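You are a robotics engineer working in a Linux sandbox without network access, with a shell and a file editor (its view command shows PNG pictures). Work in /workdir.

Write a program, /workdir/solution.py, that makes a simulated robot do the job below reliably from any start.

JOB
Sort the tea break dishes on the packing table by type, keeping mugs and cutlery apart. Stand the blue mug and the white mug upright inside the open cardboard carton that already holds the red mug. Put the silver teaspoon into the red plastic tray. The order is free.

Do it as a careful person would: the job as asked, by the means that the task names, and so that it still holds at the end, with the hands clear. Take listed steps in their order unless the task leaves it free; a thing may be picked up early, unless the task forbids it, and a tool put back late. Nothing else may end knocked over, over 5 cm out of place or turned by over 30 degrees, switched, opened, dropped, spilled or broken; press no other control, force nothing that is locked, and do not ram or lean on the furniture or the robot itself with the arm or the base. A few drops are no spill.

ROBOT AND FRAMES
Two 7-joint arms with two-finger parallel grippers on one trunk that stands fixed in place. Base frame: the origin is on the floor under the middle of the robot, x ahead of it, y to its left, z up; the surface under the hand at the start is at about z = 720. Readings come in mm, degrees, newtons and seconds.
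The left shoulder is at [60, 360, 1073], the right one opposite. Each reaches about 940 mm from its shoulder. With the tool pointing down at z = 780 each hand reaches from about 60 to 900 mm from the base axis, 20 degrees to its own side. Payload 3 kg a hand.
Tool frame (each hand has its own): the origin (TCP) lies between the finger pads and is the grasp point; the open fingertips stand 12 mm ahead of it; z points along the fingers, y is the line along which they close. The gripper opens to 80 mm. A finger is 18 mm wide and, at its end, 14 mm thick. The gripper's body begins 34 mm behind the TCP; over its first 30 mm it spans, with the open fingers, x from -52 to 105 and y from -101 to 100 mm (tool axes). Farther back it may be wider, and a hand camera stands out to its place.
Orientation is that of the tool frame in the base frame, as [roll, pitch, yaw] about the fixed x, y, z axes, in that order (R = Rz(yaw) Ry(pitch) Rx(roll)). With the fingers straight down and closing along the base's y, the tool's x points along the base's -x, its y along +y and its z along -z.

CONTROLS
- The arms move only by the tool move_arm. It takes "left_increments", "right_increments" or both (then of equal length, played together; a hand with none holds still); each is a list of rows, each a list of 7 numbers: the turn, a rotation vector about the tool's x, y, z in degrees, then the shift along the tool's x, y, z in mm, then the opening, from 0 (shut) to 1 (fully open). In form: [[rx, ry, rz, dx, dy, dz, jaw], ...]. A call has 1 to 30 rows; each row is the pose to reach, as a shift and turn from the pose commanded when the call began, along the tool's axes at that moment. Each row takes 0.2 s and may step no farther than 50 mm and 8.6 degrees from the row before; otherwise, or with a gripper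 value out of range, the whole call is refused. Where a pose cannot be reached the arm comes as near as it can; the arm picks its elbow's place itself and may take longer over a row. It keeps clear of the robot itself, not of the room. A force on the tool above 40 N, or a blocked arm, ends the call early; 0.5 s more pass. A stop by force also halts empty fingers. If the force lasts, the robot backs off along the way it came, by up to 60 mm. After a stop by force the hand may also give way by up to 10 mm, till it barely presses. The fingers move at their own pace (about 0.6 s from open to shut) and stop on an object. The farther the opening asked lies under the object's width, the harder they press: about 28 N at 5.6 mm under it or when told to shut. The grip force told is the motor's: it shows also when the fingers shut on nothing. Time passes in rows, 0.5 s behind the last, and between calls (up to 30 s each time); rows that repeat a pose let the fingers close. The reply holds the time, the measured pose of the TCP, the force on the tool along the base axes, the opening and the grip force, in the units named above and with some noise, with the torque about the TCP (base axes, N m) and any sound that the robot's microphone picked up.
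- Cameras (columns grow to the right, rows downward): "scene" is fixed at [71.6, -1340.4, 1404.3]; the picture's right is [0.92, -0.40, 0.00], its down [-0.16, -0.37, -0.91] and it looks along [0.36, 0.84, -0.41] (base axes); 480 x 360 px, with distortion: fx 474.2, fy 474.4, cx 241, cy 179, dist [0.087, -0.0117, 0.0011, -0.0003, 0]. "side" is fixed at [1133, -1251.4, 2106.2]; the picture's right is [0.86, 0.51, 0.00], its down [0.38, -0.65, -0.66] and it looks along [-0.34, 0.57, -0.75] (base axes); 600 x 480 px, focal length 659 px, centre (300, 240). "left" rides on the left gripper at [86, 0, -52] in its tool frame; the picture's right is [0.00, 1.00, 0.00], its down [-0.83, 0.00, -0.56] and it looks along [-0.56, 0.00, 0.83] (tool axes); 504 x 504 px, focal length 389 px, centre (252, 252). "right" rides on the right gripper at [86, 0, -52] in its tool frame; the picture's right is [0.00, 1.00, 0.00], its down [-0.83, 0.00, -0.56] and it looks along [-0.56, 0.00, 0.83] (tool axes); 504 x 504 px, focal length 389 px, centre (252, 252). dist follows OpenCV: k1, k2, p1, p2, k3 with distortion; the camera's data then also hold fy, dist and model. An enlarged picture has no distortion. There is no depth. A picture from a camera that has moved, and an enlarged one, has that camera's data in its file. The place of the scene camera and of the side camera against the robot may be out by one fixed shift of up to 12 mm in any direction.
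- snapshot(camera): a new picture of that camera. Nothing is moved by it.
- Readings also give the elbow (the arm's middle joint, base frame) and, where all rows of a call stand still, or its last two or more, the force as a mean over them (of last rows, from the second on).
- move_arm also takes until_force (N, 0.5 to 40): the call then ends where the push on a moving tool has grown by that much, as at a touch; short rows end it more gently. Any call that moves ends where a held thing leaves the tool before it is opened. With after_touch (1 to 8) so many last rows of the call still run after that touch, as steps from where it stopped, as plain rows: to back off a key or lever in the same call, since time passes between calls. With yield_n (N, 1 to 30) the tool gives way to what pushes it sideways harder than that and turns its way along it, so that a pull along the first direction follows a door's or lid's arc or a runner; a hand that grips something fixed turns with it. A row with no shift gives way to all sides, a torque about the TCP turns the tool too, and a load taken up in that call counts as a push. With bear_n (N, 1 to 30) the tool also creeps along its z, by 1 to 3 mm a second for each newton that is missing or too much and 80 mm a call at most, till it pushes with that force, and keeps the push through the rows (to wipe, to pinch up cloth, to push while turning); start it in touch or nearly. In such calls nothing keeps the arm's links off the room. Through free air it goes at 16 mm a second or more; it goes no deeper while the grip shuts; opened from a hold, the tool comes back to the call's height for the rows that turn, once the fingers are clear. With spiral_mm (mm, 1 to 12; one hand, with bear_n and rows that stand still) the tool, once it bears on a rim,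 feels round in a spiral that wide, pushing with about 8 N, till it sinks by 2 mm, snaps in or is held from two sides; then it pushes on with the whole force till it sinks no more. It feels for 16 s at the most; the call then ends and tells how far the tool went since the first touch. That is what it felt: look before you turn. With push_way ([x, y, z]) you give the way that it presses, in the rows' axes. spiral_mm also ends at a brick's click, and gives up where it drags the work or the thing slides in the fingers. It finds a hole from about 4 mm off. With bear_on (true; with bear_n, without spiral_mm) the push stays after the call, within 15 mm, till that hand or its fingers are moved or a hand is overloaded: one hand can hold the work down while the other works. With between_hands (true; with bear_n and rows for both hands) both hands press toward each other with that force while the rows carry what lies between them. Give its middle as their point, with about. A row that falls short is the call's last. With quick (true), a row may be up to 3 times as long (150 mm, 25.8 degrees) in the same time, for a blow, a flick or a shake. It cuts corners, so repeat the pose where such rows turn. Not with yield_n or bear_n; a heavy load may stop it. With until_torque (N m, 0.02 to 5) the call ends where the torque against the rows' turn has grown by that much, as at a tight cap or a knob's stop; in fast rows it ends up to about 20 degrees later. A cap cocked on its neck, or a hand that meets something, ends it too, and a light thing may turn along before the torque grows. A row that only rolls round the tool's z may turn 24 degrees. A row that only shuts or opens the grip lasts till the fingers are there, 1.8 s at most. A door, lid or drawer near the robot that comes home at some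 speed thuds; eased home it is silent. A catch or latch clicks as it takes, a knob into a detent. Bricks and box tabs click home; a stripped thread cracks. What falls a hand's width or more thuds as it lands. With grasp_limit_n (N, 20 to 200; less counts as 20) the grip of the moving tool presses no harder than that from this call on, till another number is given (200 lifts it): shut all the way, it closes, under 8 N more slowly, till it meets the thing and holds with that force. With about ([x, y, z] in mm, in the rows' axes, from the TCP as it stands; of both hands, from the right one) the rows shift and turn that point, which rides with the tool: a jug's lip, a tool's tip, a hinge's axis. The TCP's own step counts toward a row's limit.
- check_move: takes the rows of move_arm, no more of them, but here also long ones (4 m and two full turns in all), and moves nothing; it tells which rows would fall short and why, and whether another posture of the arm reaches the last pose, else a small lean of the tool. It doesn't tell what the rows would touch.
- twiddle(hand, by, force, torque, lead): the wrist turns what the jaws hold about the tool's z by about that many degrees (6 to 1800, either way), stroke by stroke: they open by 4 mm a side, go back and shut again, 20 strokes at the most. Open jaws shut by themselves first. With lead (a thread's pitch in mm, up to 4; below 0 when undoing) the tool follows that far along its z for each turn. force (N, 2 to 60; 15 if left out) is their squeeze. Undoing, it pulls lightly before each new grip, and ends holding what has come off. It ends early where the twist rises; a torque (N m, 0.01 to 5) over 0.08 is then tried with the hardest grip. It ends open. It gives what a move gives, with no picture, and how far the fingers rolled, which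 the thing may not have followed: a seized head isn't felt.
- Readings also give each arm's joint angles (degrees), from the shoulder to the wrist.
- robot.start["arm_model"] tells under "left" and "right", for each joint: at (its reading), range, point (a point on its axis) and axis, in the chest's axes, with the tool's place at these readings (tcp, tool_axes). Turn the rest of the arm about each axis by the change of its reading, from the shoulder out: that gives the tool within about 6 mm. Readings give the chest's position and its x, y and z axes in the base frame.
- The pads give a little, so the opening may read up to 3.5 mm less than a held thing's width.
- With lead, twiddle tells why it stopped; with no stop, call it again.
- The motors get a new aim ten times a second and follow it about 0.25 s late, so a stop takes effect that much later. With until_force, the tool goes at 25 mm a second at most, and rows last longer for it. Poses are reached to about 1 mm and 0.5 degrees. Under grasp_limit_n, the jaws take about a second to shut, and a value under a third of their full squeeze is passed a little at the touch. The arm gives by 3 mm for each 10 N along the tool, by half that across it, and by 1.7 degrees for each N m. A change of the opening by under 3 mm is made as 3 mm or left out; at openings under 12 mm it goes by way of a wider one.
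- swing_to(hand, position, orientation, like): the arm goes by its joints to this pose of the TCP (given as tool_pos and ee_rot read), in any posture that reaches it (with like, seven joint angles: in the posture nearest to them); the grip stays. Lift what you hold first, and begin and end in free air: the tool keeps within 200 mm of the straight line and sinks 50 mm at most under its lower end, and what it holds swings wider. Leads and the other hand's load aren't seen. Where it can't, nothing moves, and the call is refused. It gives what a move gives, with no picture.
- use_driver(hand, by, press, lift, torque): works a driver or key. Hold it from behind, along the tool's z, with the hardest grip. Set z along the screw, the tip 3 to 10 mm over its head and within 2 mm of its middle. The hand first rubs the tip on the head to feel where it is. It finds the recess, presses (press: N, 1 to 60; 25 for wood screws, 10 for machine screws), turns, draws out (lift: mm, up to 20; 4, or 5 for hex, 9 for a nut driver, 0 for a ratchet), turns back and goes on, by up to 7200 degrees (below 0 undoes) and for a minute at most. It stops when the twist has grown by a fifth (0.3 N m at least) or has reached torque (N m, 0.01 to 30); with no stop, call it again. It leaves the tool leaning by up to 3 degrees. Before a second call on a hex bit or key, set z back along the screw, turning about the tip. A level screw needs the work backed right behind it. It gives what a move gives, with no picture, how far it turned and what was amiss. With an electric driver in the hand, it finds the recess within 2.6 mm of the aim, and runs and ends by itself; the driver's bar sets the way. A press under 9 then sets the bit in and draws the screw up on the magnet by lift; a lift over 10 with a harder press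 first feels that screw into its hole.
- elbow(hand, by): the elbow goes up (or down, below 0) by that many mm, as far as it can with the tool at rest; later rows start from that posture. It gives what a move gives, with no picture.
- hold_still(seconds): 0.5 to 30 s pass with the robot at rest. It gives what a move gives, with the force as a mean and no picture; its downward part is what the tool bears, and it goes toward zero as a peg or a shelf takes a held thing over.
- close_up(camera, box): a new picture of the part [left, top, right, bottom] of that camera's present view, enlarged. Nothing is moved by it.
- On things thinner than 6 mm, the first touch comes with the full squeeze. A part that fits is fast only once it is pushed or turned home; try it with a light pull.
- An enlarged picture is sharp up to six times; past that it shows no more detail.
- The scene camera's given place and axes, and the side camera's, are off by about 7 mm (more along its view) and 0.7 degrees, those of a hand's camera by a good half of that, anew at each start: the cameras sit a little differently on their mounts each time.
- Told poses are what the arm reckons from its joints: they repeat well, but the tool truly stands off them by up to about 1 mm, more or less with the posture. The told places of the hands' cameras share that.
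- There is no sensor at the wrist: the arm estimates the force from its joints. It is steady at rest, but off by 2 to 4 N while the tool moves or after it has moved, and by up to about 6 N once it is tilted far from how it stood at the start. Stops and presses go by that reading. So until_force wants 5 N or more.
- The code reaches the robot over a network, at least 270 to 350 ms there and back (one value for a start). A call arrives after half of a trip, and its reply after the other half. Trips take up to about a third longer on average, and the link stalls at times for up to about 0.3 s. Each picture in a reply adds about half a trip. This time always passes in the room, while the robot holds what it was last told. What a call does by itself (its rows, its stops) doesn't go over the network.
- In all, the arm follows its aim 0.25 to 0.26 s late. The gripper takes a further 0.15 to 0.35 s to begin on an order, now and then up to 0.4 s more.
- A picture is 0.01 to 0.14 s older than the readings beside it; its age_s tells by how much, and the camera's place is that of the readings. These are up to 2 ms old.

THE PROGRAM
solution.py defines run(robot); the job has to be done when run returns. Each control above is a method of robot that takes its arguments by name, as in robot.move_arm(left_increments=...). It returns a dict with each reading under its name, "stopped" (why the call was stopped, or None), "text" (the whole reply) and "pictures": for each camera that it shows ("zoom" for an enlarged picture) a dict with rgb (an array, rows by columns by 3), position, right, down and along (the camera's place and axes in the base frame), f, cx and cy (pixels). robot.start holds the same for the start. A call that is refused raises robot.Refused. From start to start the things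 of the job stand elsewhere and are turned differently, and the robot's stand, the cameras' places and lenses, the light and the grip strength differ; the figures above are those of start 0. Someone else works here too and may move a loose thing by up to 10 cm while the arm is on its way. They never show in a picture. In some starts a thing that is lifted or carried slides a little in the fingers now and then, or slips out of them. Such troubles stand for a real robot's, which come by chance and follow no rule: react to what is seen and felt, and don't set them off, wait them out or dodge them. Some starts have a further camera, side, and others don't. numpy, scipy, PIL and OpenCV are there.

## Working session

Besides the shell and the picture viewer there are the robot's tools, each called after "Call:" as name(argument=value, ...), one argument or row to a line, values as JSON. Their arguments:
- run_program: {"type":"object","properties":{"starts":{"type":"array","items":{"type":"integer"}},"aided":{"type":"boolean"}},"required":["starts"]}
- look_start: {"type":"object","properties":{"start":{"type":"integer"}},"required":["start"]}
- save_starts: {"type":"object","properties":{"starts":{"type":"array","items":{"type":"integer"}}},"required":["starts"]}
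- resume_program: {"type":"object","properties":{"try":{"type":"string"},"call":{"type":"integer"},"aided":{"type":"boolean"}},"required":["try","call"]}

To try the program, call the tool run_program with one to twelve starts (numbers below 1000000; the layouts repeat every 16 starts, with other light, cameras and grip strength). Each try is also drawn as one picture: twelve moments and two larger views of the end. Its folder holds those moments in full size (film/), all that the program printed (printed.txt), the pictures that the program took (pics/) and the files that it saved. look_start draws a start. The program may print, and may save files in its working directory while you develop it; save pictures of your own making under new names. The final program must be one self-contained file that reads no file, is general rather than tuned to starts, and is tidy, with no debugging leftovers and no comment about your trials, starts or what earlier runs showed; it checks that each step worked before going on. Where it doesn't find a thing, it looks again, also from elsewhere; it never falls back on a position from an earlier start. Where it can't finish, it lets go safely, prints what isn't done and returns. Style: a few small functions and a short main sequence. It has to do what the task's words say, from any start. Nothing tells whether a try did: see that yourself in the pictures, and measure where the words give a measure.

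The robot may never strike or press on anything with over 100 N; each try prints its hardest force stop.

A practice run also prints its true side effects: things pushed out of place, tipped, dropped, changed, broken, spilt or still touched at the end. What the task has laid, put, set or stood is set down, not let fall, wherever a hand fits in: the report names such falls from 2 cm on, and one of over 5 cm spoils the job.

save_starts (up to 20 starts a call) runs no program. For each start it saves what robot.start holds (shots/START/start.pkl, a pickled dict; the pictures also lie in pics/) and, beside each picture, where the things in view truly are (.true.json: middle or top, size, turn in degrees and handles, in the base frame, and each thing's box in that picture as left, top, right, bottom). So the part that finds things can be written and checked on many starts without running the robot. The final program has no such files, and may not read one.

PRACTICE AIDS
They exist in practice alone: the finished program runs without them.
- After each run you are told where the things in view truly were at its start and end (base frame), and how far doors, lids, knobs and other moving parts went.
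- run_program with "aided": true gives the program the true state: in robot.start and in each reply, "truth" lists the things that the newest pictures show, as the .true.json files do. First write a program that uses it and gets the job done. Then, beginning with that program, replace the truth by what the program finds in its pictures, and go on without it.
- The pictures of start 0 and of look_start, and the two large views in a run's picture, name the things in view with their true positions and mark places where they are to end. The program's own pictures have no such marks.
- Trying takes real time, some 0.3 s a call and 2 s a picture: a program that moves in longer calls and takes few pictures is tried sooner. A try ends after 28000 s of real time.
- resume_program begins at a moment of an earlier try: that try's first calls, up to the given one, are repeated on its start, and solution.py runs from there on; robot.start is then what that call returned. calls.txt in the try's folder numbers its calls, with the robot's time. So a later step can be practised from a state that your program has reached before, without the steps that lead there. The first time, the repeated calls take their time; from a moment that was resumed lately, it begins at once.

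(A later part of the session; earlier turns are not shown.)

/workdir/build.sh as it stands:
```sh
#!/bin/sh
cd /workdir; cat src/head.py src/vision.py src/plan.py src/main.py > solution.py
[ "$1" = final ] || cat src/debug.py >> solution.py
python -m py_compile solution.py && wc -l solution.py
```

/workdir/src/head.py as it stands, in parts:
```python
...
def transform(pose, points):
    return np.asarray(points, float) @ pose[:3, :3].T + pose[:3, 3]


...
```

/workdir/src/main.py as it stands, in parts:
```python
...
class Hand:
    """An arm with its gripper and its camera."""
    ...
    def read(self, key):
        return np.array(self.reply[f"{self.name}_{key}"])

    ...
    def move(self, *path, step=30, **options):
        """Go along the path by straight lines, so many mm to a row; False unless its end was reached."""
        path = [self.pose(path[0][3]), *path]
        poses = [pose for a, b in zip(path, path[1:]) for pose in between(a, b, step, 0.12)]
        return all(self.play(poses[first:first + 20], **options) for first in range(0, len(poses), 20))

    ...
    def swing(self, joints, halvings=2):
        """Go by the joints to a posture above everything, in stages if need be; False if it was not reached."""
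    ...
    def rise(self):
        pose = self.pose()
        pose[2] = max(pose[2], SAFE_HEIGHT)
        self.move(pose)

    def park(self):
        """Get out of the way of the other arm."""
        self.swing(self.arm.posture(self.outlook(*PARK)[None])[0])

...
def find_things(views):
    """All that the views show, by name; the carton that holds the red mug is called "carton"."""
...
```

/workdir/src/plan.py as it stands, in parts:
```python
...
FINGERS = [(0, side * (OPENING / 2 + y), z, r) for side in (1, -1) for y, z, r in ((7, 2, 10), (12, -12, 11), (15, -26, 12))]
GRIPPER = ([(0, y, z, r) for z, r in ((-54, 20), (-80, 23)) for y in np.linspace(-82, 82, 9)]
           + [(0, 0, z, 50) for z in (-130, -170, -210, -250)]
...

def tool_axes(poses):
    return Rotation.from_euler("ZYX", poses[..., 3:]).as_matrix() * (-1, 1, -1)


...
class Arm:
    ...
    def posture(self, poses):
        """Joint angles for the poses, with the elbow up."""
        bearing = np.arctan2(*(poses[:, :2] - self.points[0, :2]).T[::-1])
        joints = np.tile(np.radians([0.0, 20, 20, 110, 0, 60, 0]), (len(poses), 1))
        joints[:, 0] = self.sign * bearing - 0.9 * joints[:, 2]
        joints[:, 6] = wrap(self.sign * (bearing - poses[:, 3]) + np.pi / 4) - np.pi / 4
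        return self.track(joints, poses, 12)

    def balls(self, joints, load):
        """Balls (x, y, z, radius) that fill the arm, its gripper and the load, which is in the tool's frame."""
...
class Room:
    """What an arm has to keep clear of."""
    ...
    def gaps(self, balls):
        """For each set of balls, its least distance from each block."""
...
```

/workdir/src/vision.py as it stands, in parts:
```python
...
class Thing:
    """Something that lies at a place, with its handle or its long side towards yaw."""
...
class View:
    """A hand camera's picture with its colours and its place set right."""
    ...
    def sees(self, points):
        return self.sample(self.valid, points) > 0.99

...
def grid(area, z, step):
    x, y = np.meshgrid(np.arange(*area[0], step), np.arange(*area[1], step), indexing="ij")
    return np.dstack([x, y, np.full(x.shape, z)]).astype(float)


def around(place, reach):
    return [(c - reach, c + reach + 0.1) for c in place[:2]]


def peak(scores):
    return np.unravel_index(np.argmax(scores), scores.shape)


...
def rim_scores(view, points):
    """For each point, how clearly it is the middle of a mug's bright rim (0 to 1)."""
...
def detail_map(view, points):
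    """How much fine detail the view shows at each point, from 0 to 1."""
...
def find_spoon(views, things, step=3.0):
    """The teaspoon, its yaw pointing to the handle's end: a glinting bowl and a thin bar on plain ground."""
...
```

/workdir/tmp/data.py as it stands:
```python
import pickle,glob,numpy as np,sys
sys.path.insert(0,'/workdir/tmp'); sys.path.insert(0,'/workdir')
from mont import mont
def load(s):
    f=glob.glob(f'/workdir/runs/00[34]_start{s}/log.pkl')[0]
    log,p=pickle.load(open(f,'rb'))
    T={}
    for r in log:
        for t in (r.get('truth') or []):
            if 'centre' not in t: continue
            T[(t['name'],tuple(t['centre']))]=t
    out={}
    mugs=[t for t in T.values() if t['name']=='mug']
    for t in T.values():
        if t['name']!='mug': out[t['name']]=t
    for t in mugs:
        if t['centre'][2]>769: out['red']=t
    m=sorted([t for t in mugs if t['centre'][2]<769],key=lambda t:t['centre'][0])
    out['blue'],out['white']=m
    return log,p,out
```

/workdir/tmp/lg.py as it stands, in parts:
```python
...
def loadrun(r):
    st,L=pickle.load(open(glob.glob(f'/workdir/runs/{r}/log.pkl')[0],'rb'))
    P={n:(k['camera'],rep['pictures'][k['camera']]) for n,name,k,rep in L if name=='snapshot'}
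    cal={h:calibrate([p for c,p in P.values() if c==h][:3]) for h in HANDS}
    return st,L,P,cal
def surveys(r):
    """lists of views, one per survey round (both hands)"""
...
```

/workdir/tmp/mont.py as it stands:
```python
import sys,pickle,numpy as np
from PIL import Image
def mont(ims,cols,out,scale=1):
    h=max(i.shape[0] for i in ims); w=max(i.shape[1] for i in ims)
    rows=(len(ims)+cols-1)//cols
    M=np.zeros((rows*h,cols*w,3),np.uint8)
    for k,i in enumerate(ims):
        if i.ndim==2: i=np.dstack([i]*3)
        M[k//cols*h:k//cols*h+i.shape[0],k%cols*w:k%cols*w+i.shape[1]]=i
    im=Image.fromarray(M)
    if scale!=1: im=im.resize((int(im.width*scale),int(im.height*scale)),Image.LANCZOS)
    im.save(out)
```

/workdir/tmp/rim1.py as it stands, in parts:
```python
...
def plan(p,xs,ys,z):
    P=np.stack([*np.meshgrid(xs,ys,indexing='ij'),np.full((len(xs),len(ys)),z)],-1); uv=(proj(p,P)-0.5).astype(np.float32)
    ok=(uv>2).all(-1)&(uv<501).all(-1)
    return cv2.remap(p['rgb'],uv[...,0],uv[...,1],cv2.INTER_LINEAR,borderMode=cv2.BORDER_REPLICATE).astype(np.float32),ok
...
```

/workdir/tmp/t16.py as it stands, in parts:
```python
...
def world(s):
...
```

Call:
resume_program(
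  try="013_start26",
  call=74,
  aided=true,
)

```text
start 26: the program ran to its end; ended at 237 s after 21 calls; force stops 0; side effects: mug white is still touched; picture: runs/014_start26/film.png
truly, at the start (base frame, mm): mug middle [335.0, -356.0, 767.0], turned 9.0 degrees; open carton top [520.0, 237.0, 724.0], turned -98.0 degrees; mug middle [530.0, -88.0, 767.0], turned 99.0 degrees; teaspoon middle [375.0, -106.0, 727.0], turned 38.0 degrees; reject tray top [321.0, -655.0, 724.0], turned -6.0 degrees; wide carton second end flap middle [483.0, -24.0, 941.0], turned to 135.3 degrees (shut 0.0, open 120.0); reject tray middle [321.0, -655.0, 755.0], turned -6.0 degrees; shallow carton first long flap middle [730.0, -424.0, 897.0], turned to 160.6 degrees (shut 0.0, open 120.0); wide carton second long flap middle [741.0, 206.0, 904.0], turned to 170.7 degrees (shut 0.0, open 120.0); wide carton middle [520.0, 237.0, 805.0], turned -98.0 degrees; wide carton first long flap middle [333.0, 263.0, 957.0], turned to 120.1 degrees (shut 0.0, open 120.0)
truly, at the end (base frame, mm): mug middle [557.0, 178.0, 771.0], turned 48.0 degrees; open carton top [520.0, 237.0, 724.0], turned -98.0 degrees; mug middle [472.0, 285.0, 1108.0], turned 147.0 degrees; teaspoon middle [375.0, -106.0, 727.0], turned 38.0 degrees; reject tray top [321.0, -655.0, 724.0], turned -6.0 degrees; wide carton first long flap middle [333.0, 263.0, 957.0], turned to 120.2 degrees (shut 0.0, open 120.0); wide carton first end flap middle [557.0, 498.0, 941.0], turned to 135.3 degrees (shut 0.0, open 120.0); wide carton second long flap middle [741.0, 206.0, 904.0], turned to 170.8 degrees (shut 0.0, open 120.0); wide carton second end flap middle [484.0, -21.0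, 944.0], turned to 131.1 degrees (shut 0.0, open 120.0); wide carton middle [520.0, 237.0, 805.0], turned -98.0 degrees; mug middle [586.0, 331.0, 771.0], turned -90.0 degrees
truly, parts that move: wide carton second end flap turns from 0 (shut) to 120 (open) degrees: 135.3 at the start, 131.1 to 135.3 on the way, 131.1 at the end; shallow carton first long flap turns from 0 (shut) to 120 (open) degrees: 160.6 at the start, 160.6 to 160.6 on the way, 160.6 at the end; wide carton second long flap turns from 0 (shut) to 120 (open) degrees: 170.7 at the start, 170.7 to 170.8 on the way, 170.8 at the end; wide carton first long flap turns from 0 (shut) to 120 (open) degrees: 120.1 at the start, 120.1 to 120.2 on the way, 120.2 at the end; wide carton first end flap turns from 0 (shut) to 120 (open) degrees: 135.3 at the start, 135.3 to 135.3 on the way, 135.3 at the end; shallow carton first end flap turns from 0 (shut) to 120 (open) degrees: 150.4 at the start, 150.4 to 150.4 on the way, 150.4 at the end
75 [527.1, -144.1, 850.2] [{'name': 'wide carton second end flap', 'centre': [484.0, -21.0, 944.0], 'handles': [[478.0, -61.0, 991.0]], 'moves': 'turns', 'axis': [0.99, -0.14, 0.0], 'pivot': [491.0, 29.0, 890.0], 'now': 131.1, 'shut_open': [0.0, 120.0]}]
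77 [533.2, -146.5, 850.4] [{'name': 'wide carton second end flap', 'centre': [484.0, -21.0, 944.0], 'handles': [[478.0, -61.0, 991.0]], 'moves': 'turns', 'axis': [0.99, -0.14, 0.0], 'pivot': [491.0, 29.0, 890.0], 'now': 131.1, 'shut_open': [0.0, 120.0]}]
78 [541.8, -144.8, 802.8] [{'name': 'wide carton second end flap', 'centre': [484.0, -21.0, 944.0], 'handles': [[478.0, -61.0, 991.0]], 'moves': 'turns', 'axis': [0.99, -0.14, 0.0], 'pivot': [491.0, 29.0, 890.0], 'now': 131.1, 'shut_open': [0.0, 120.0]}]
79 [544.4, -144.6, 790.2] [{'name': 'wide carton second end flap', 'centre': [484.0, -21.0, 944.0], 'handles': [[478.0, -61.0, 991.0]], 'moves': 'turns', 'axis': [0.99, -0.14, 0.0], 'pivot': [491.0, 29.0, 890.0], 'now': 131.1, 'shut_open': [0.0, 120.0]}]
80 [544.3, -144.6, 790.4] [{'name': 'wide carton second end flap', 'centre': [484.0, -21.0, 944.0], 'handles': [[478.0, -61.0, 991.0]], 'moves': 'turns', 'axis': [0.99, -0.14, 0.0], 'pivot': [491.0, 29.0, 890.0], 'now': 131.1, 'shut_open': [0.0, 120.0]}]
81 [527.8, -144.6, 847.9] [{'name': 'wide carton second end flap', 'centre': [484.0, -21.0, 944.0], 'handles': [[478.0, -61.0, 991.0]], 'moves': 'turns', 'axis': [0.99, -0.14, 0.0], 'pivot': [491.0, 29.0, 890.0], 'now': 131.1, 'shut_open': [0.0, 120.0]}]
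82 [520.0, -231.5, 899.8] [{'name': 'wide carton second end flap', 'centre': [484.0, -21.0, 944.0], 'handles': [[478.0, -61.0, 991.0]], 'moves': 'turns', 'axis': [0.99, -0.14, 0.0], 'pivot': [491.0, 29.0, 890.0], 'now': 131.1, 'shut_open': [0.0, 120.0]}]
83 [519.5, -232.1, 1139.0] [{'name': 'wide carton second end flap', 'centre': [484.0, -21.0, 944.0], 'handles': [[478.0, -61.0, 991.0]], 'moves': 'turns', 'axis': [0.99, -0.14, 0.0], 'pivot': [491.0, 29.0, 890.0], 'now': 131.1, 'shut_open': [0.0, 120.0]}]
84 [518.8, 260.2, 1140.7] [{'name': 'wide carton second end flap', 'centre': [484.0, -21.0, 944.0], 'handles': [[478.0, -61.0, 991.0]], 'moves': 'turns', 'axis': [0.99, -0.14, 0.0], 'pivot': [491.0, 29.0, 890.0], 'now': 131.1, 'shut_open': [0.0, 120.0]}]
```

```bash
cd /workdir; cp runs/014_start26/zoom.png tmp/z0.png; python - <<'EOF'
s=''.join(open(f'src/{n}.py').read() for n in ('head','vision','plan','main'))
open('solution.py','w').write(s+'''
def run(robot):
    from PIL import Image
    h=Hand.__new__(Hand); h.robot,h.name,h.reply,h.opening=robot,'right',robot.start,40
    R=np.radians; hov=np.array([519.8,-230.4,899,R(192),R(10),0]); near=np.array([527.9,-144.2,850,R(192),R(10),0]); ims=[]
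    for u in (0,.25,.5,.75,1):
        h.move(hov+(near-hov)*u)
        s=robot.snapshot(camera='scene')
        print(u,h.read('tool_pos'),[t['now'] for t in s.get('truth',[]) if 'second end' in t['name'] and 'wide' in t['name']])
    for c,b in (('scene',[170,0,330,160]),('left',[0,0,504,504])):
        Image.fromarray(robot.close_up(camera=c,box=b)['pictures']['zoom']['rgb']).save('zoom_'+c+'.png')
''')
EOF
```

```text
(no output)
```

Call:
resume_program(
  try="013_start26",
  call=74,
  aided=true,
)

```text
start 26: the program ran to its end; ended at 216 s after 12 calls; force stops 0; side effects: none; picture: runs/015_start26/film.png
truly, at the start (base frame, mm): mug middle [335.0, -356.0, 767.0], turned 9.0 degrees; open carton top [520.0, 237.0, 724.0], turned -98.0 degrees; mug middle [530.0, -88.0, 767.0], turned 99.0 degrees; teaspoon middle [375.0, -106.0, 727.0], turned 38.0 degrees; reject tray top [321.0, -655.0, 724.0], turned -6.0 degrees; wide carton second end flap middle [483.0, -24.0, 941.0], turned to 135.3 degrees (shut 0.0, open 120.0); reject tray middle [321.0, -655.0, 755.0], turned -6.0 degrees; shallow carton first long flap middle [730.0, -424.0, 897.0], turned to 160.6 degrees (shut 0.0, open 120.0); wide carton second long flap middle [741.0, 206.0, 904.0], turned to 170.7 degrees (shut 0.0, open 120.0); wide carton middle [520.0, 237.0, 805.0], turned -98.0 degrees; wide carton first long flap middle [333.0, 263.0, 957.0], turned to 120.1 degrees (shut 0.0, open 120.0)
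truly, at the end (base frame, mm): mug middle [557.0, 178.0, 771.0], turned 48.0 degrees; mug middle [530.0, -88.0, 767.0], turned 99.0 degrees; teaspoon middle [375.0, -106.0, 727.0], turned 38.0 degrees; reject tray top [321.0, -655.0, 724.0], turned -6.0 degrees; wide carton second end flap middle [484.0, -21.0, 944.0], turned to 131.2 degrees (shut 0.0, open 120.0); shallow carton first long flap middle [730.0, -424.0, 897.0], turned to 160.6 degrees (shut 0.0, open 120.0); wide carton middle [520.0, 237.0, 805.0], turned -98.0 degrees; wide carton second long flap middle [741.0, 206.0, 904.0], turned to 170.8 degrees (shut 0.0, open 120.0)
truly, parts that move: wide carton second end flap turns from 0 (shut) to 120 (open) degrees: 135.3 at the start, 131.2 to 135.3 on the way, 131.2 at the end; shallow carton first long flap turns from 0 (shut) to 120 (open) degrees: 160.6 at the start, 160.6 to 160.6 on the way, 160.6 at the end; wide carton second long flap turns from 0 (shut) to 120 (open) degrees: 170.7 at the start, 170.7 to 170.8 on the way, 170.8 at the end; wide carton first long flap turns from 0 (shut) to 120 (open) degrees: 120.1 at the start, 120.1 to 120.1 on the way, 120.1 at the end; shallow carton first end flap turns from 0 (shut) to 120 (open) degrees: 150.4 at the start, 150.4 to 150.4 on the way, 150.4 at the end
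0 [ 518.9 -230.5  900.2] [135.3]
0.25 [ 521.8 -208.2  886.4] [135.3]
0.5 [ 524.2 -187.3  874.4] [135.3]
0.75 [ 526.1 -166.5  862.4] [135.2]
1 [ 527.3 -143.7  849.6] [131.2]
```

View /workdir/tmp/z0.png

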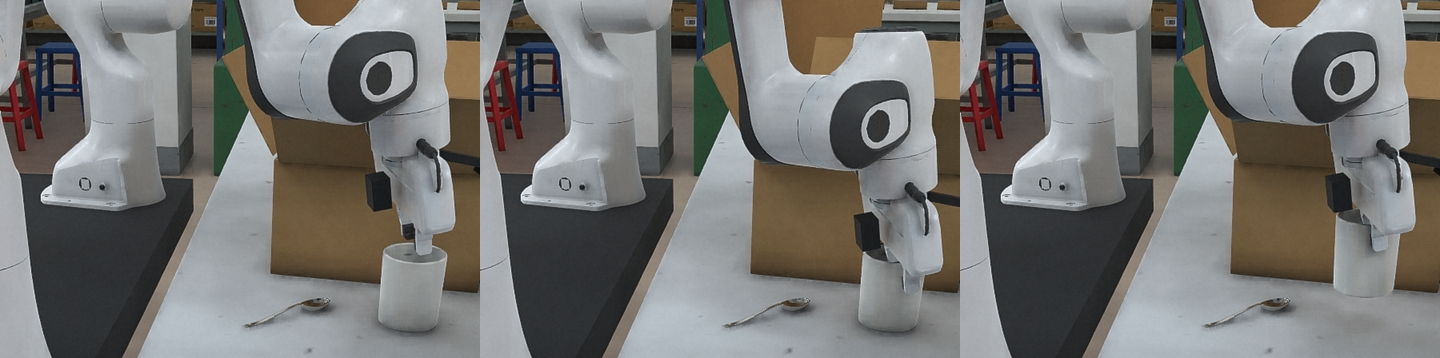

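```bash
cd /workdir; cat > tmp/t24.py <<'EOF'
from t16 import *
st,L,P,cal=loadrun('013_start26'); H,W=world(10); A=Arm(st,'right')
for n,name,k,rep in L:
    if n==75:
        q=np.radians([rep['right_joint angles']]); B=A.balls(q,np.zeros((1,1,4))); R=Room([W['carton']])
        for i in range(B.shape[1]):
            g=R.gaps(B[:,i:i+1])[0,3+4+2]
            if g<40: print(i,B[0,i].round(),round(float(g),1), A.gripper[i-14] if i>=14 else '')
        import json
        pic=json.load(open('runs/015_start26/pics/'+sorted(f for f in __import__('os').listdir('runs/015_start26/pics') if f.endswith('zoom.json'))[-2]))
        print(pic.keys())
        im=cv2.imread('runs/015_start26/zoom_scene.png'); 
        ax=np.array([pic['right'],pic['down'],pic['along']]); loc=(B[0,:,:3]-pic['position'])@ax.T
        for l,r in zip(loc,B[0,:,3]):
            cv2.circle(im,(int(pic['cx']+pic['f']*l[0]/l[2]),int(pic['cy']+pic['f']*l[1]/l[2])),int(pic['f']*r/l[2]),(0,255,0),1)
        cv2.imwrite('tmp/a.png',cv2.resize(im,None,fx=1.6,fy=1.6))
EOF
ls runs/015_start26/pics | tail -8; python tmp/t24.py
```

```text
108_scene.json
108_scene.png
110_scene.json
110_scene.png
111_zoom.json
111_zoom.png
112_zoom.json
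112_zoom.png
2 [ 375. -148. 1034.   52.] 38.9 
14 [502. -66. 904.  20.] 32.3 [  0. -82. -54.  20.]
23 [497. -67. 930.  23.] 12.0 [  0. -82. -80.  23.]
24 [502. -87. 930.  23.] 25.5 [  0.  -61.5 -80.   23. ]
25 [ 506. -107.  930.   23.] 38.9 [  0. -41. -80.  23.]
32 [ 506. -149.  979.   50.] 16.0 [   0.    0. -130.   50.]
33 [ 499. -151. 1018.   50.] 20.8 [   0.    0. -170.   50.]
41 [ 466. -122.  970.   30.] 19.2 [ -35.  -35. -127.   30.]
42 [ 446. -108.  962.   24.] 21.4 [ -52.  -52. -122.   24.]
dict_keys(['position', 'right', 'down', 'along', 'f', 'cx', 'cy', 'age_s'])
```

View /workdir/tmp/a.png

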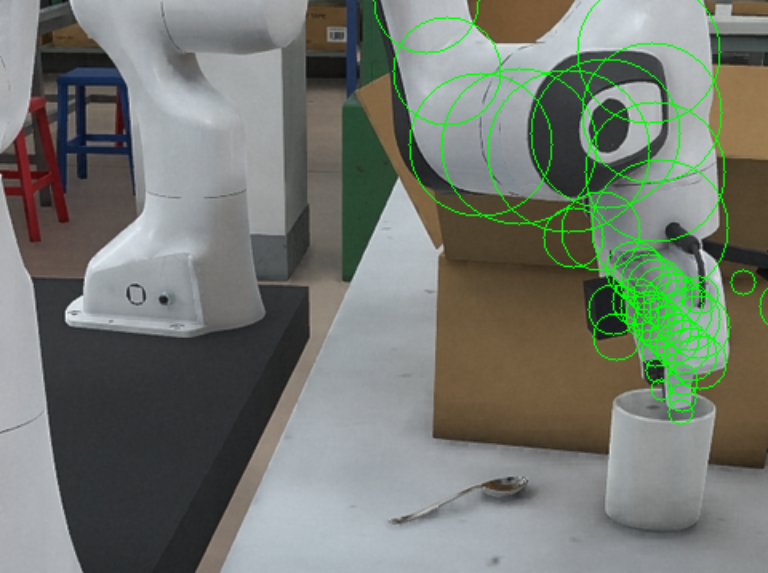

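```bash
cd /workdir; python - <<'EOF'
s=''.join(open(f'src/{n}.py').read() for n in ('head','vision','plan','main'))
open('solution.py','w').write(s+'''
def run(robot):
    import pickle
    H=[Hand(robot,n) for n in HANDS]; R=np.radians; out=[]
    for h in H: h.rise()
    for h in H[::-1]: h.park()
    for h,p in ((H[1],(400,-330)),(H[0],(400,-150))):
        for yaw in ((-23,67,157) if h.name=='right' else (-23,-113,67)):
            pose=np.array([*p,1140,R(yaw),0,0]); h.swing(h.arm.posture(pose[None])[0]); pose[2]=900; h.move(pose)
            pic=robot.start['pictures']['scene']; ax=np.array([pic['right'],pic['down'],pic['along']]); l=ax@(pose[:3]+(0,0,130)-pic['position'])
            u,v=pic['cx']+pic['f']*l[0]/l[2],pic['cy']+pic['f']*l[1]/l[2]
            z=robot.close_up(camera='scene',box=[int(u-65),max(int(v-65),0),int(u+65),max(int(v-65),0)+130])['pictures']['zoom']
            out.append((h.name,yaw,h.read('joint angles'),z)); h.rise()
        h.park()
    pickle.dump((robot.start,out),open('w.pkl','wb'))
''')
EOF
cat > tmp/t25.py <<'EOF'
from lg import *
st,out=pickle.load(open(sorted(glob.glob('runs/*/w.pkl'))[-1],'rb')); ims=[]
for h,yaw,q,pic in out:
    B=Arm(st,h).balls(np.radians([q]),np.zeros((1,1,4)))[0]; im=pic['rgb'].copy()
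    ax=np.array([pic['right'],pic['down'],pic['along']]); loc=(B[:,:3]-pic['position'])@ax.T
    for i,(l,r) in enumerate(zip(loc,B[:,3])):
        if i in (14,22,23,31) or 32<=i<len(B)-7: cv2.circle(im,(int(pic['cx']+pic['f']*l[0]/l[2]),int(pic['cy']+pic['f']*l[1]/l[2])),int(pic['f']*r/l[2]),(0,255,0),1)
    cv2.putText(im,f'{h} {yaw}',(5,18),0,0.6,(255,255,0),2); ims.append(im)
mont(ims,3,'tmp/a.png',0.9)
EOF
```

```text
(no output)
```

Call:
run_program(
  starts=[9],
  aided=true,
)

```text
start 9: the program ran to its end; ended at 77 s after 30 calls; force stops 0; side effects: none; picture: runs/016_start9/film.png
truly, at the start (base frame, mm): mug middle [384.0, 8.0, 767.0], turned 109.0 degrees; open carton top [570.0, 481.0, 724.0], turned -98.0 degrees; mug middle [538.0, 41.0, 767.0], turned -114.0 degrees; teaspoon middle [350.0, 171.0, 727.0], turned -90.0 degrees; reject tray top [548.0, -452.0, 724.0], turned -34.0 degrees; wide carton second end flap middle [533.0, 220.0, 941.0], turned to 135.3 degrees (shut 0.0, open 120.0); wide carton first long flap middle [383.0, 507.0, 957.0], turned to 120.1 degrees (shut 0.0, open 120.0); shallow carton first long flap middle [780.0, -180.0, 897.0], turned to 160.6 degrees (shut 0.0, open 120.0); wide carton middle [570.0, 481.0, 805.0], turned -98.0 degrees; wide carton second long flap middle [791.0, 450.0, 904.0], turned to 170.7 degrees (shut 0.0, open 120.0); reject tray middle [548.0, -452.0, 755.0], turned -34.0 degrees; mug middle [636.0, 575.0, 771.0], turned -90.0 degrees
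truly, at the end (base frame, mm): mug middle [384.0, 8.0, 767.0], turned 109.0 degrees; open carton top [570.0, 481.0, 724.0], turned -98.0 degrees; mug middle [538.0, 41.0, 767.0], turned -114.0 degrees; teaspoon middle [350.0, 171.0, 727.0], turned -90.0 degrees; reject tray top [548.0, -452.0, 724.0], turned -34.0 degrees; wide carton first end flap middle [607.0, 742.0, 941.0], turned to 135.3 degrees (shut 0.0, open 120.0); wide carton first long flap middle [383.0, 507.0, 957.0], turned to 120.1 degrees (shut 0.0, open 120.0)
truly, parts that move: wide carton second end flap turns from 0 (shut) to 120 (open) degrees: 135.3 at the start, 135.3 to 135.3 on the way, 135.3 at the end; wide carton first long flap turns from 0 (shut) to 120 (open) degrees: 120.1 at the start, 120.1 to 120.1 on the way, 120.1 at the end; shallow carton first long flap turns from 0 (shut) to 120 (open) degrees: 160.6 at the start, 160.6 to 160.6 on the way, 160.6 at the end; wide carton second long flap turns from 0 (shut) to 120 (open) degrees: 170.7 at the start, 170.7 to 170.7 on the way, 170.7 at the end; wide carton first end flap turns from 0 (shut) to 120 (open) degrees: 135.3 at the start, 135.3 to 135.3 on the way, 135.3 at the end
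```

```bash
cd /workdir; python tmp/t25.py; ./build.sh
```

```text
869 solution.py
```

View /workdir/tmp/a.png

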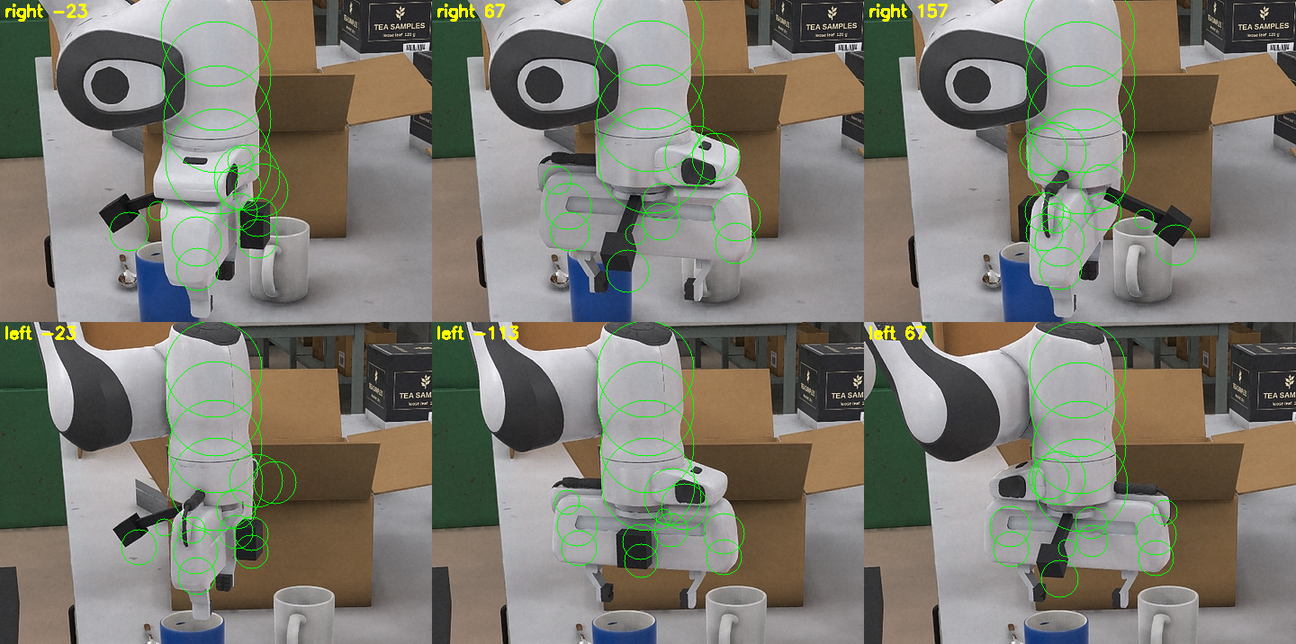

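```bash
cd /workdir; python - <<'EOF'
s=open('src/plan.py').read()
a=s.index("GRIPPER = "); b=s.index("def tool_axes")
s=s[:a]+'''GRIPPER = ([(0, y, z, r) for z, r in ((-54, 20), (-80, 23)) for y in np.linspace(-82, 82, 9)]    # body
           + [(0, 0, z, 50) for z in (-130, -170, -210, -250)]                                    # wrist
           + [(18, -66, -130, 25), (-18, -66, -130, 25), (0, 92, -105, 14), (0, 65, -112, 12)]    # its bump and cable
           + [(90, 0, -60, 24), (55, 0, -82, 12), (-38, 0, -57, 19), (-38, 0, -78, 19)])          # camera and box


'''+s[b:]
open('src/plan.py','w').write(s)
EOF
python tmp/t24.py | head -12; python tmp/t25.py; export OMP_NUM_THREADS=1 OPENBLAS_NUM_THREADS=1; (python tmp/t16.py 0 1 2 3 4 5 6 7 > tmp/o0.txt 2>&1 &  python tmp/t16.py 8 9 10 11 12 13 14 15 > tmp/o1.txt 2>&1; wait); cat tmp/o0.txt tmp/o1.txt; ./build.sh
```

```text
2 [ 375. -148. 1034.   52.] 38.9 
14 [502. -66. 904.  20.] 32.3 [  0. -82. -54.  20.]
23 [497. -67. 930.  23.] 12.0 [  0. -82. -80.  23.]
24 [502. -87. 930.  23.] 25.5 [  0.  -61.5 -80.   23. ]
25 [ 506. -107.  930.   23.] 38.9 [  0. -41. -80.  23.]
32 [ 506. -149.  979.   50.] 16.0 [   0.    0. -130.   50.]
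33 [ 499. -151. 1018.   50.] 20.8 [   0.    0. -170.   50.]
36 [510. -81. 982.  25.] -19.1 [  18.  -66. -130.   25.]
37 [475. -88. 976.  25.] -6.3 [ -18.  -66. -130.   25.]
dict_keys(['position', 'right', 'down', 'along', 'f', 'cx', 'cy', 'age_s'])
0 | blue l 11 0 0   | white l 43 0 0   | spoon r 139 -20 0 low   13
1 | blue l 14 0 0   | white l 42 0 0   | spoon r 116 -20 0 low   14
2 | blue l 10 0 0   | white r 112 -20 0 skim RELAY | white l 50 10 0   | spoon r 57 10 0 low   19
3 | blue l 15 0 0   | white r 151 -40 0 skim RELAY | white r 68 0 0   | spoon r 60 0 0 low   17
4 | blue l 12 0 0   | white r 77 0 0 skim RELAY | white l 34 0 0   | spoon r 115 -20 0 low   22
5 | blue r 46 -10 0   | white r 84 0 0 skim RELAY | white r 58 0 0   | spoon l 95 10 0 skim RELAY | spoon r 56 20 0 low   28
6 | blue l 12 0 0   | white l 35 0 0   | spoon r 105 -20 0 low   14
7 | blue l 13 0 0   | white r 36 0 0   | spoon r 136 10 0 low   12
8 | blue l 27 10 0   | white l 44 0 0   | spoon r 110 -20 0 low   13
9 | blue l 9 0 0   | white l 38 10 0   | spoon r 104 -20 0 low   14
10 | blue l 33 0 0   | white r 90 -10 0   | spoon r 136 -10 0 skim RELAY | spoon r 55 10 0 low   20
11 | blue l 19 0 0   | white r 122 -40 0 skim RELAY | white l 60 0 0   | spoon r 66 0 0 low   20
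12 | blue l 14 0 0   | white r 66 0 0   | spoon r 153 20 0 low   15
13 | blue l 38 10 0   | white r 153 -40 0 skim RELAY | white r 49 0 0   | spoon r 67 20 0 low   14
14 | blue l 12 0 0   | white r 137 -30 0 skim RELAY | white l 51 0 0   | spoon r 47 10 0 low   17
15 | blue l 13 0 0   | white r 103 -10 0 skim RELAY | white l 60 0 0   | spoon r 92 20 0 low   23
869 solution.py
```

```bash
cd /workdir; cat > tmp/t26.py <<'EOF'
from lg import *
import re
for r in sys.argv[1:]:
    S=surveys(r); out=[]
    for sel,views in (S[0],S[-1]):
        points = grid(WORK_AREA, TABLE + MUG_HEIGHT, 1.5)
        sc=np.array([rim_scores(v,points) for v in views]); top=[]
        for _ in range(4):
            top.append(sc.max()); sc[:,np.linalg.norm(points-points[peak(sc)[1:]],axis=2)<60]=0
        w=find_things(views); 
        out.append(' '.join(f'{t:.2f}' for t in top)+f' sp {find_spoon.last:.2f}')
    # near looks
    st,L,P,cal=loadrun(r); tr=open(f'runs/{r}/trace.txt').read().split('\n'); near=[]
    for i,l in enumerate(tr):
        m=re.match(r'  find_(rim|handle) -> (\w+)\[(-?\d+), (-?\d+)\]@(-?\d+)',l)
        if m:
            n=int(tr[i-1].split()[0]); v=View(P[n][1],*cal[P[n][0]],40); t=Thing(m[2],np.array([float(m[3]),float(m[4]),720]),np.radians(float(m[5])))
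            if m[1]=='rim':
                near.append(f"m{max(rim_scores(v,grid(around(t.place,110),815+z,1.5)).max() for z in(-4,0,4)):.2f}")
            else:
                pts = transform(t.pose, grid(((-20, 66), (-45, 46)), 7, 1))
                b=ndimage.uniform_filter1d([p.mean(0) for p in np.split((detail_map(v, pts) * ndimage.binary_erosion(v.sees(pts), iterations=7))[10:-10], 3)],9)
                near.append(f"s{(b[:, 25:-25] - np.maximum(b[:, 10:-40], b[:, 40:-10])).min(0).max():.2f}")
    print(r[4:],' | '.join(out),'|',*near,'| mount',*[np.linalg.norm(c[1]).round() for c in cal.values()],flush=True)
EOF
export OMP_NUM_THREADS=1 OPENBLAS_NUM_THREADS=1; (python tmp/t26.py 013_start{16,17,18,19,20,21} 012_start{10,11} > tmp/o0.txt 2>&1 &  python tmp/t26.py 013_start{22,23,24,25,26,27} 012_start15 011_start14 > tmp/o1.txt 2>&1; wait); cat tmp/o0.txt tmp/o1.txt
```

```text
start16 0.84 0.63 0.61 0.19 sp 0.54 | 0.84 0.82 0.69 0.21 sp 0.69 | m0.30 m0.30 s0.41 | mount 5.0 3.0
start17 0.87 0.70 0.64 0.19 sp 0.40 | 0.88 0.86 0.76 0.23 sp 0.67 | m0.31 m0.34 m0.35 s0.48 | mount 5.0 5.0
start18 0.84 0.59 0.51 0.19 sp 0.45 | 0.84 0.82 0.71 0.19 sp 0.67 | m0.31 m0.36 m0.25 s0.50 | mount 3.0 4.0
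start19 0.82 0.60 0.56 0.18 sp 0.40 | 0.81 0.81 0.64 0.20 sp 0.69 | m0.37 m0.40 m0.32 s0.44 | mount 9.0 8.0
start20 0.73 0.63 0.58 0.19 sp 0.40 | 0.74 0.74 0.56 0.20 sp 0.80 | m0.32 m0.31 m0.31 s0.48 | mount 4.0 5.0
start21 0.84 0.73 0.64 0.19 sp 0.41 | 0.83 0.83 0.69 0.20 sp 0.77 | m0.33 m0.34 s0.30 s0.42 s0.37 s0.34 | mount 5.0 5.0
start10 0.81 0.64 0.56 0.21 sp 0.37 | 0.84 0.81 0.67 0.20 sp 0.72 | m0.37 m0.27 m0.35 s0.42 s0.50 | mount 8.0 5.0
start11 0.85 0.74 0.55 0.19 sp 0.38 | 0.84 0.80 0.66 0.22 sp 0.72 | m0.32 m0.25 m0.37 m0.25 s0.39 s0.40 s0.36 s0.22 | mount 8.0 4.0
start22 0.78 0.59 0.56 0.23 sp 0.44 | 0.77 0.77 0.61 0.23 sp 0.62 | m0.31 m0.31 s0.50 | mount 5.0 5.0
start23 0.84 0.65 0.60 0.21 sp 0.51 | 0.83 0.82 0.69 0.20 sp 0.43 | m0.29 m0.25 s0.43 | mount 2.0 7.0
start24 0.86 0.71 0.61 0.20 sp 0.35 | 0.87 0.86 0.74 0.21 sp 0.56 | m0.26 m0.28 m0.24 s0.45 | mount 5.0 5.0
start25 0.80 0.72 0.60 0.19 sp 0.41 | 0.79 0.75 0.65 0.22 sp 0.80 | m0.28 m0.29 s0.45 | mount 3.0 4.0
start26 0.83 0.62 0.56 0.19 sp 0.44 | 0.84 0.84 0.65 0.22 sp 0.55 | m0.27 m0.32 m0.39 s0.31 s0.46 s0.44 | mount 6.0 11.0
start27 0.84 0.70 0.45 0.18 sp 0.44 | 0.85 0.85 0.67 0.19 sp 0.74 | m0.37 m0.27 m0.33 s0.37 | mount 7.0 6.0
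start15 0.84 0.66 0.56 0.18 sp 0.40 | 0.86 0.85 0.72 0.21 sp 0.71 | m0.28 m0.34 m0.26 s0.41 | mount 5.0 8.0
start14 0.86 0.67 0.52 0.21 sp 0.39 | 0.86 0.86 0.71 0.21 sp 0.75 | m0.35 m0.42 m0.28 s0.30 s0.44 | mount 12.0 2.0
```

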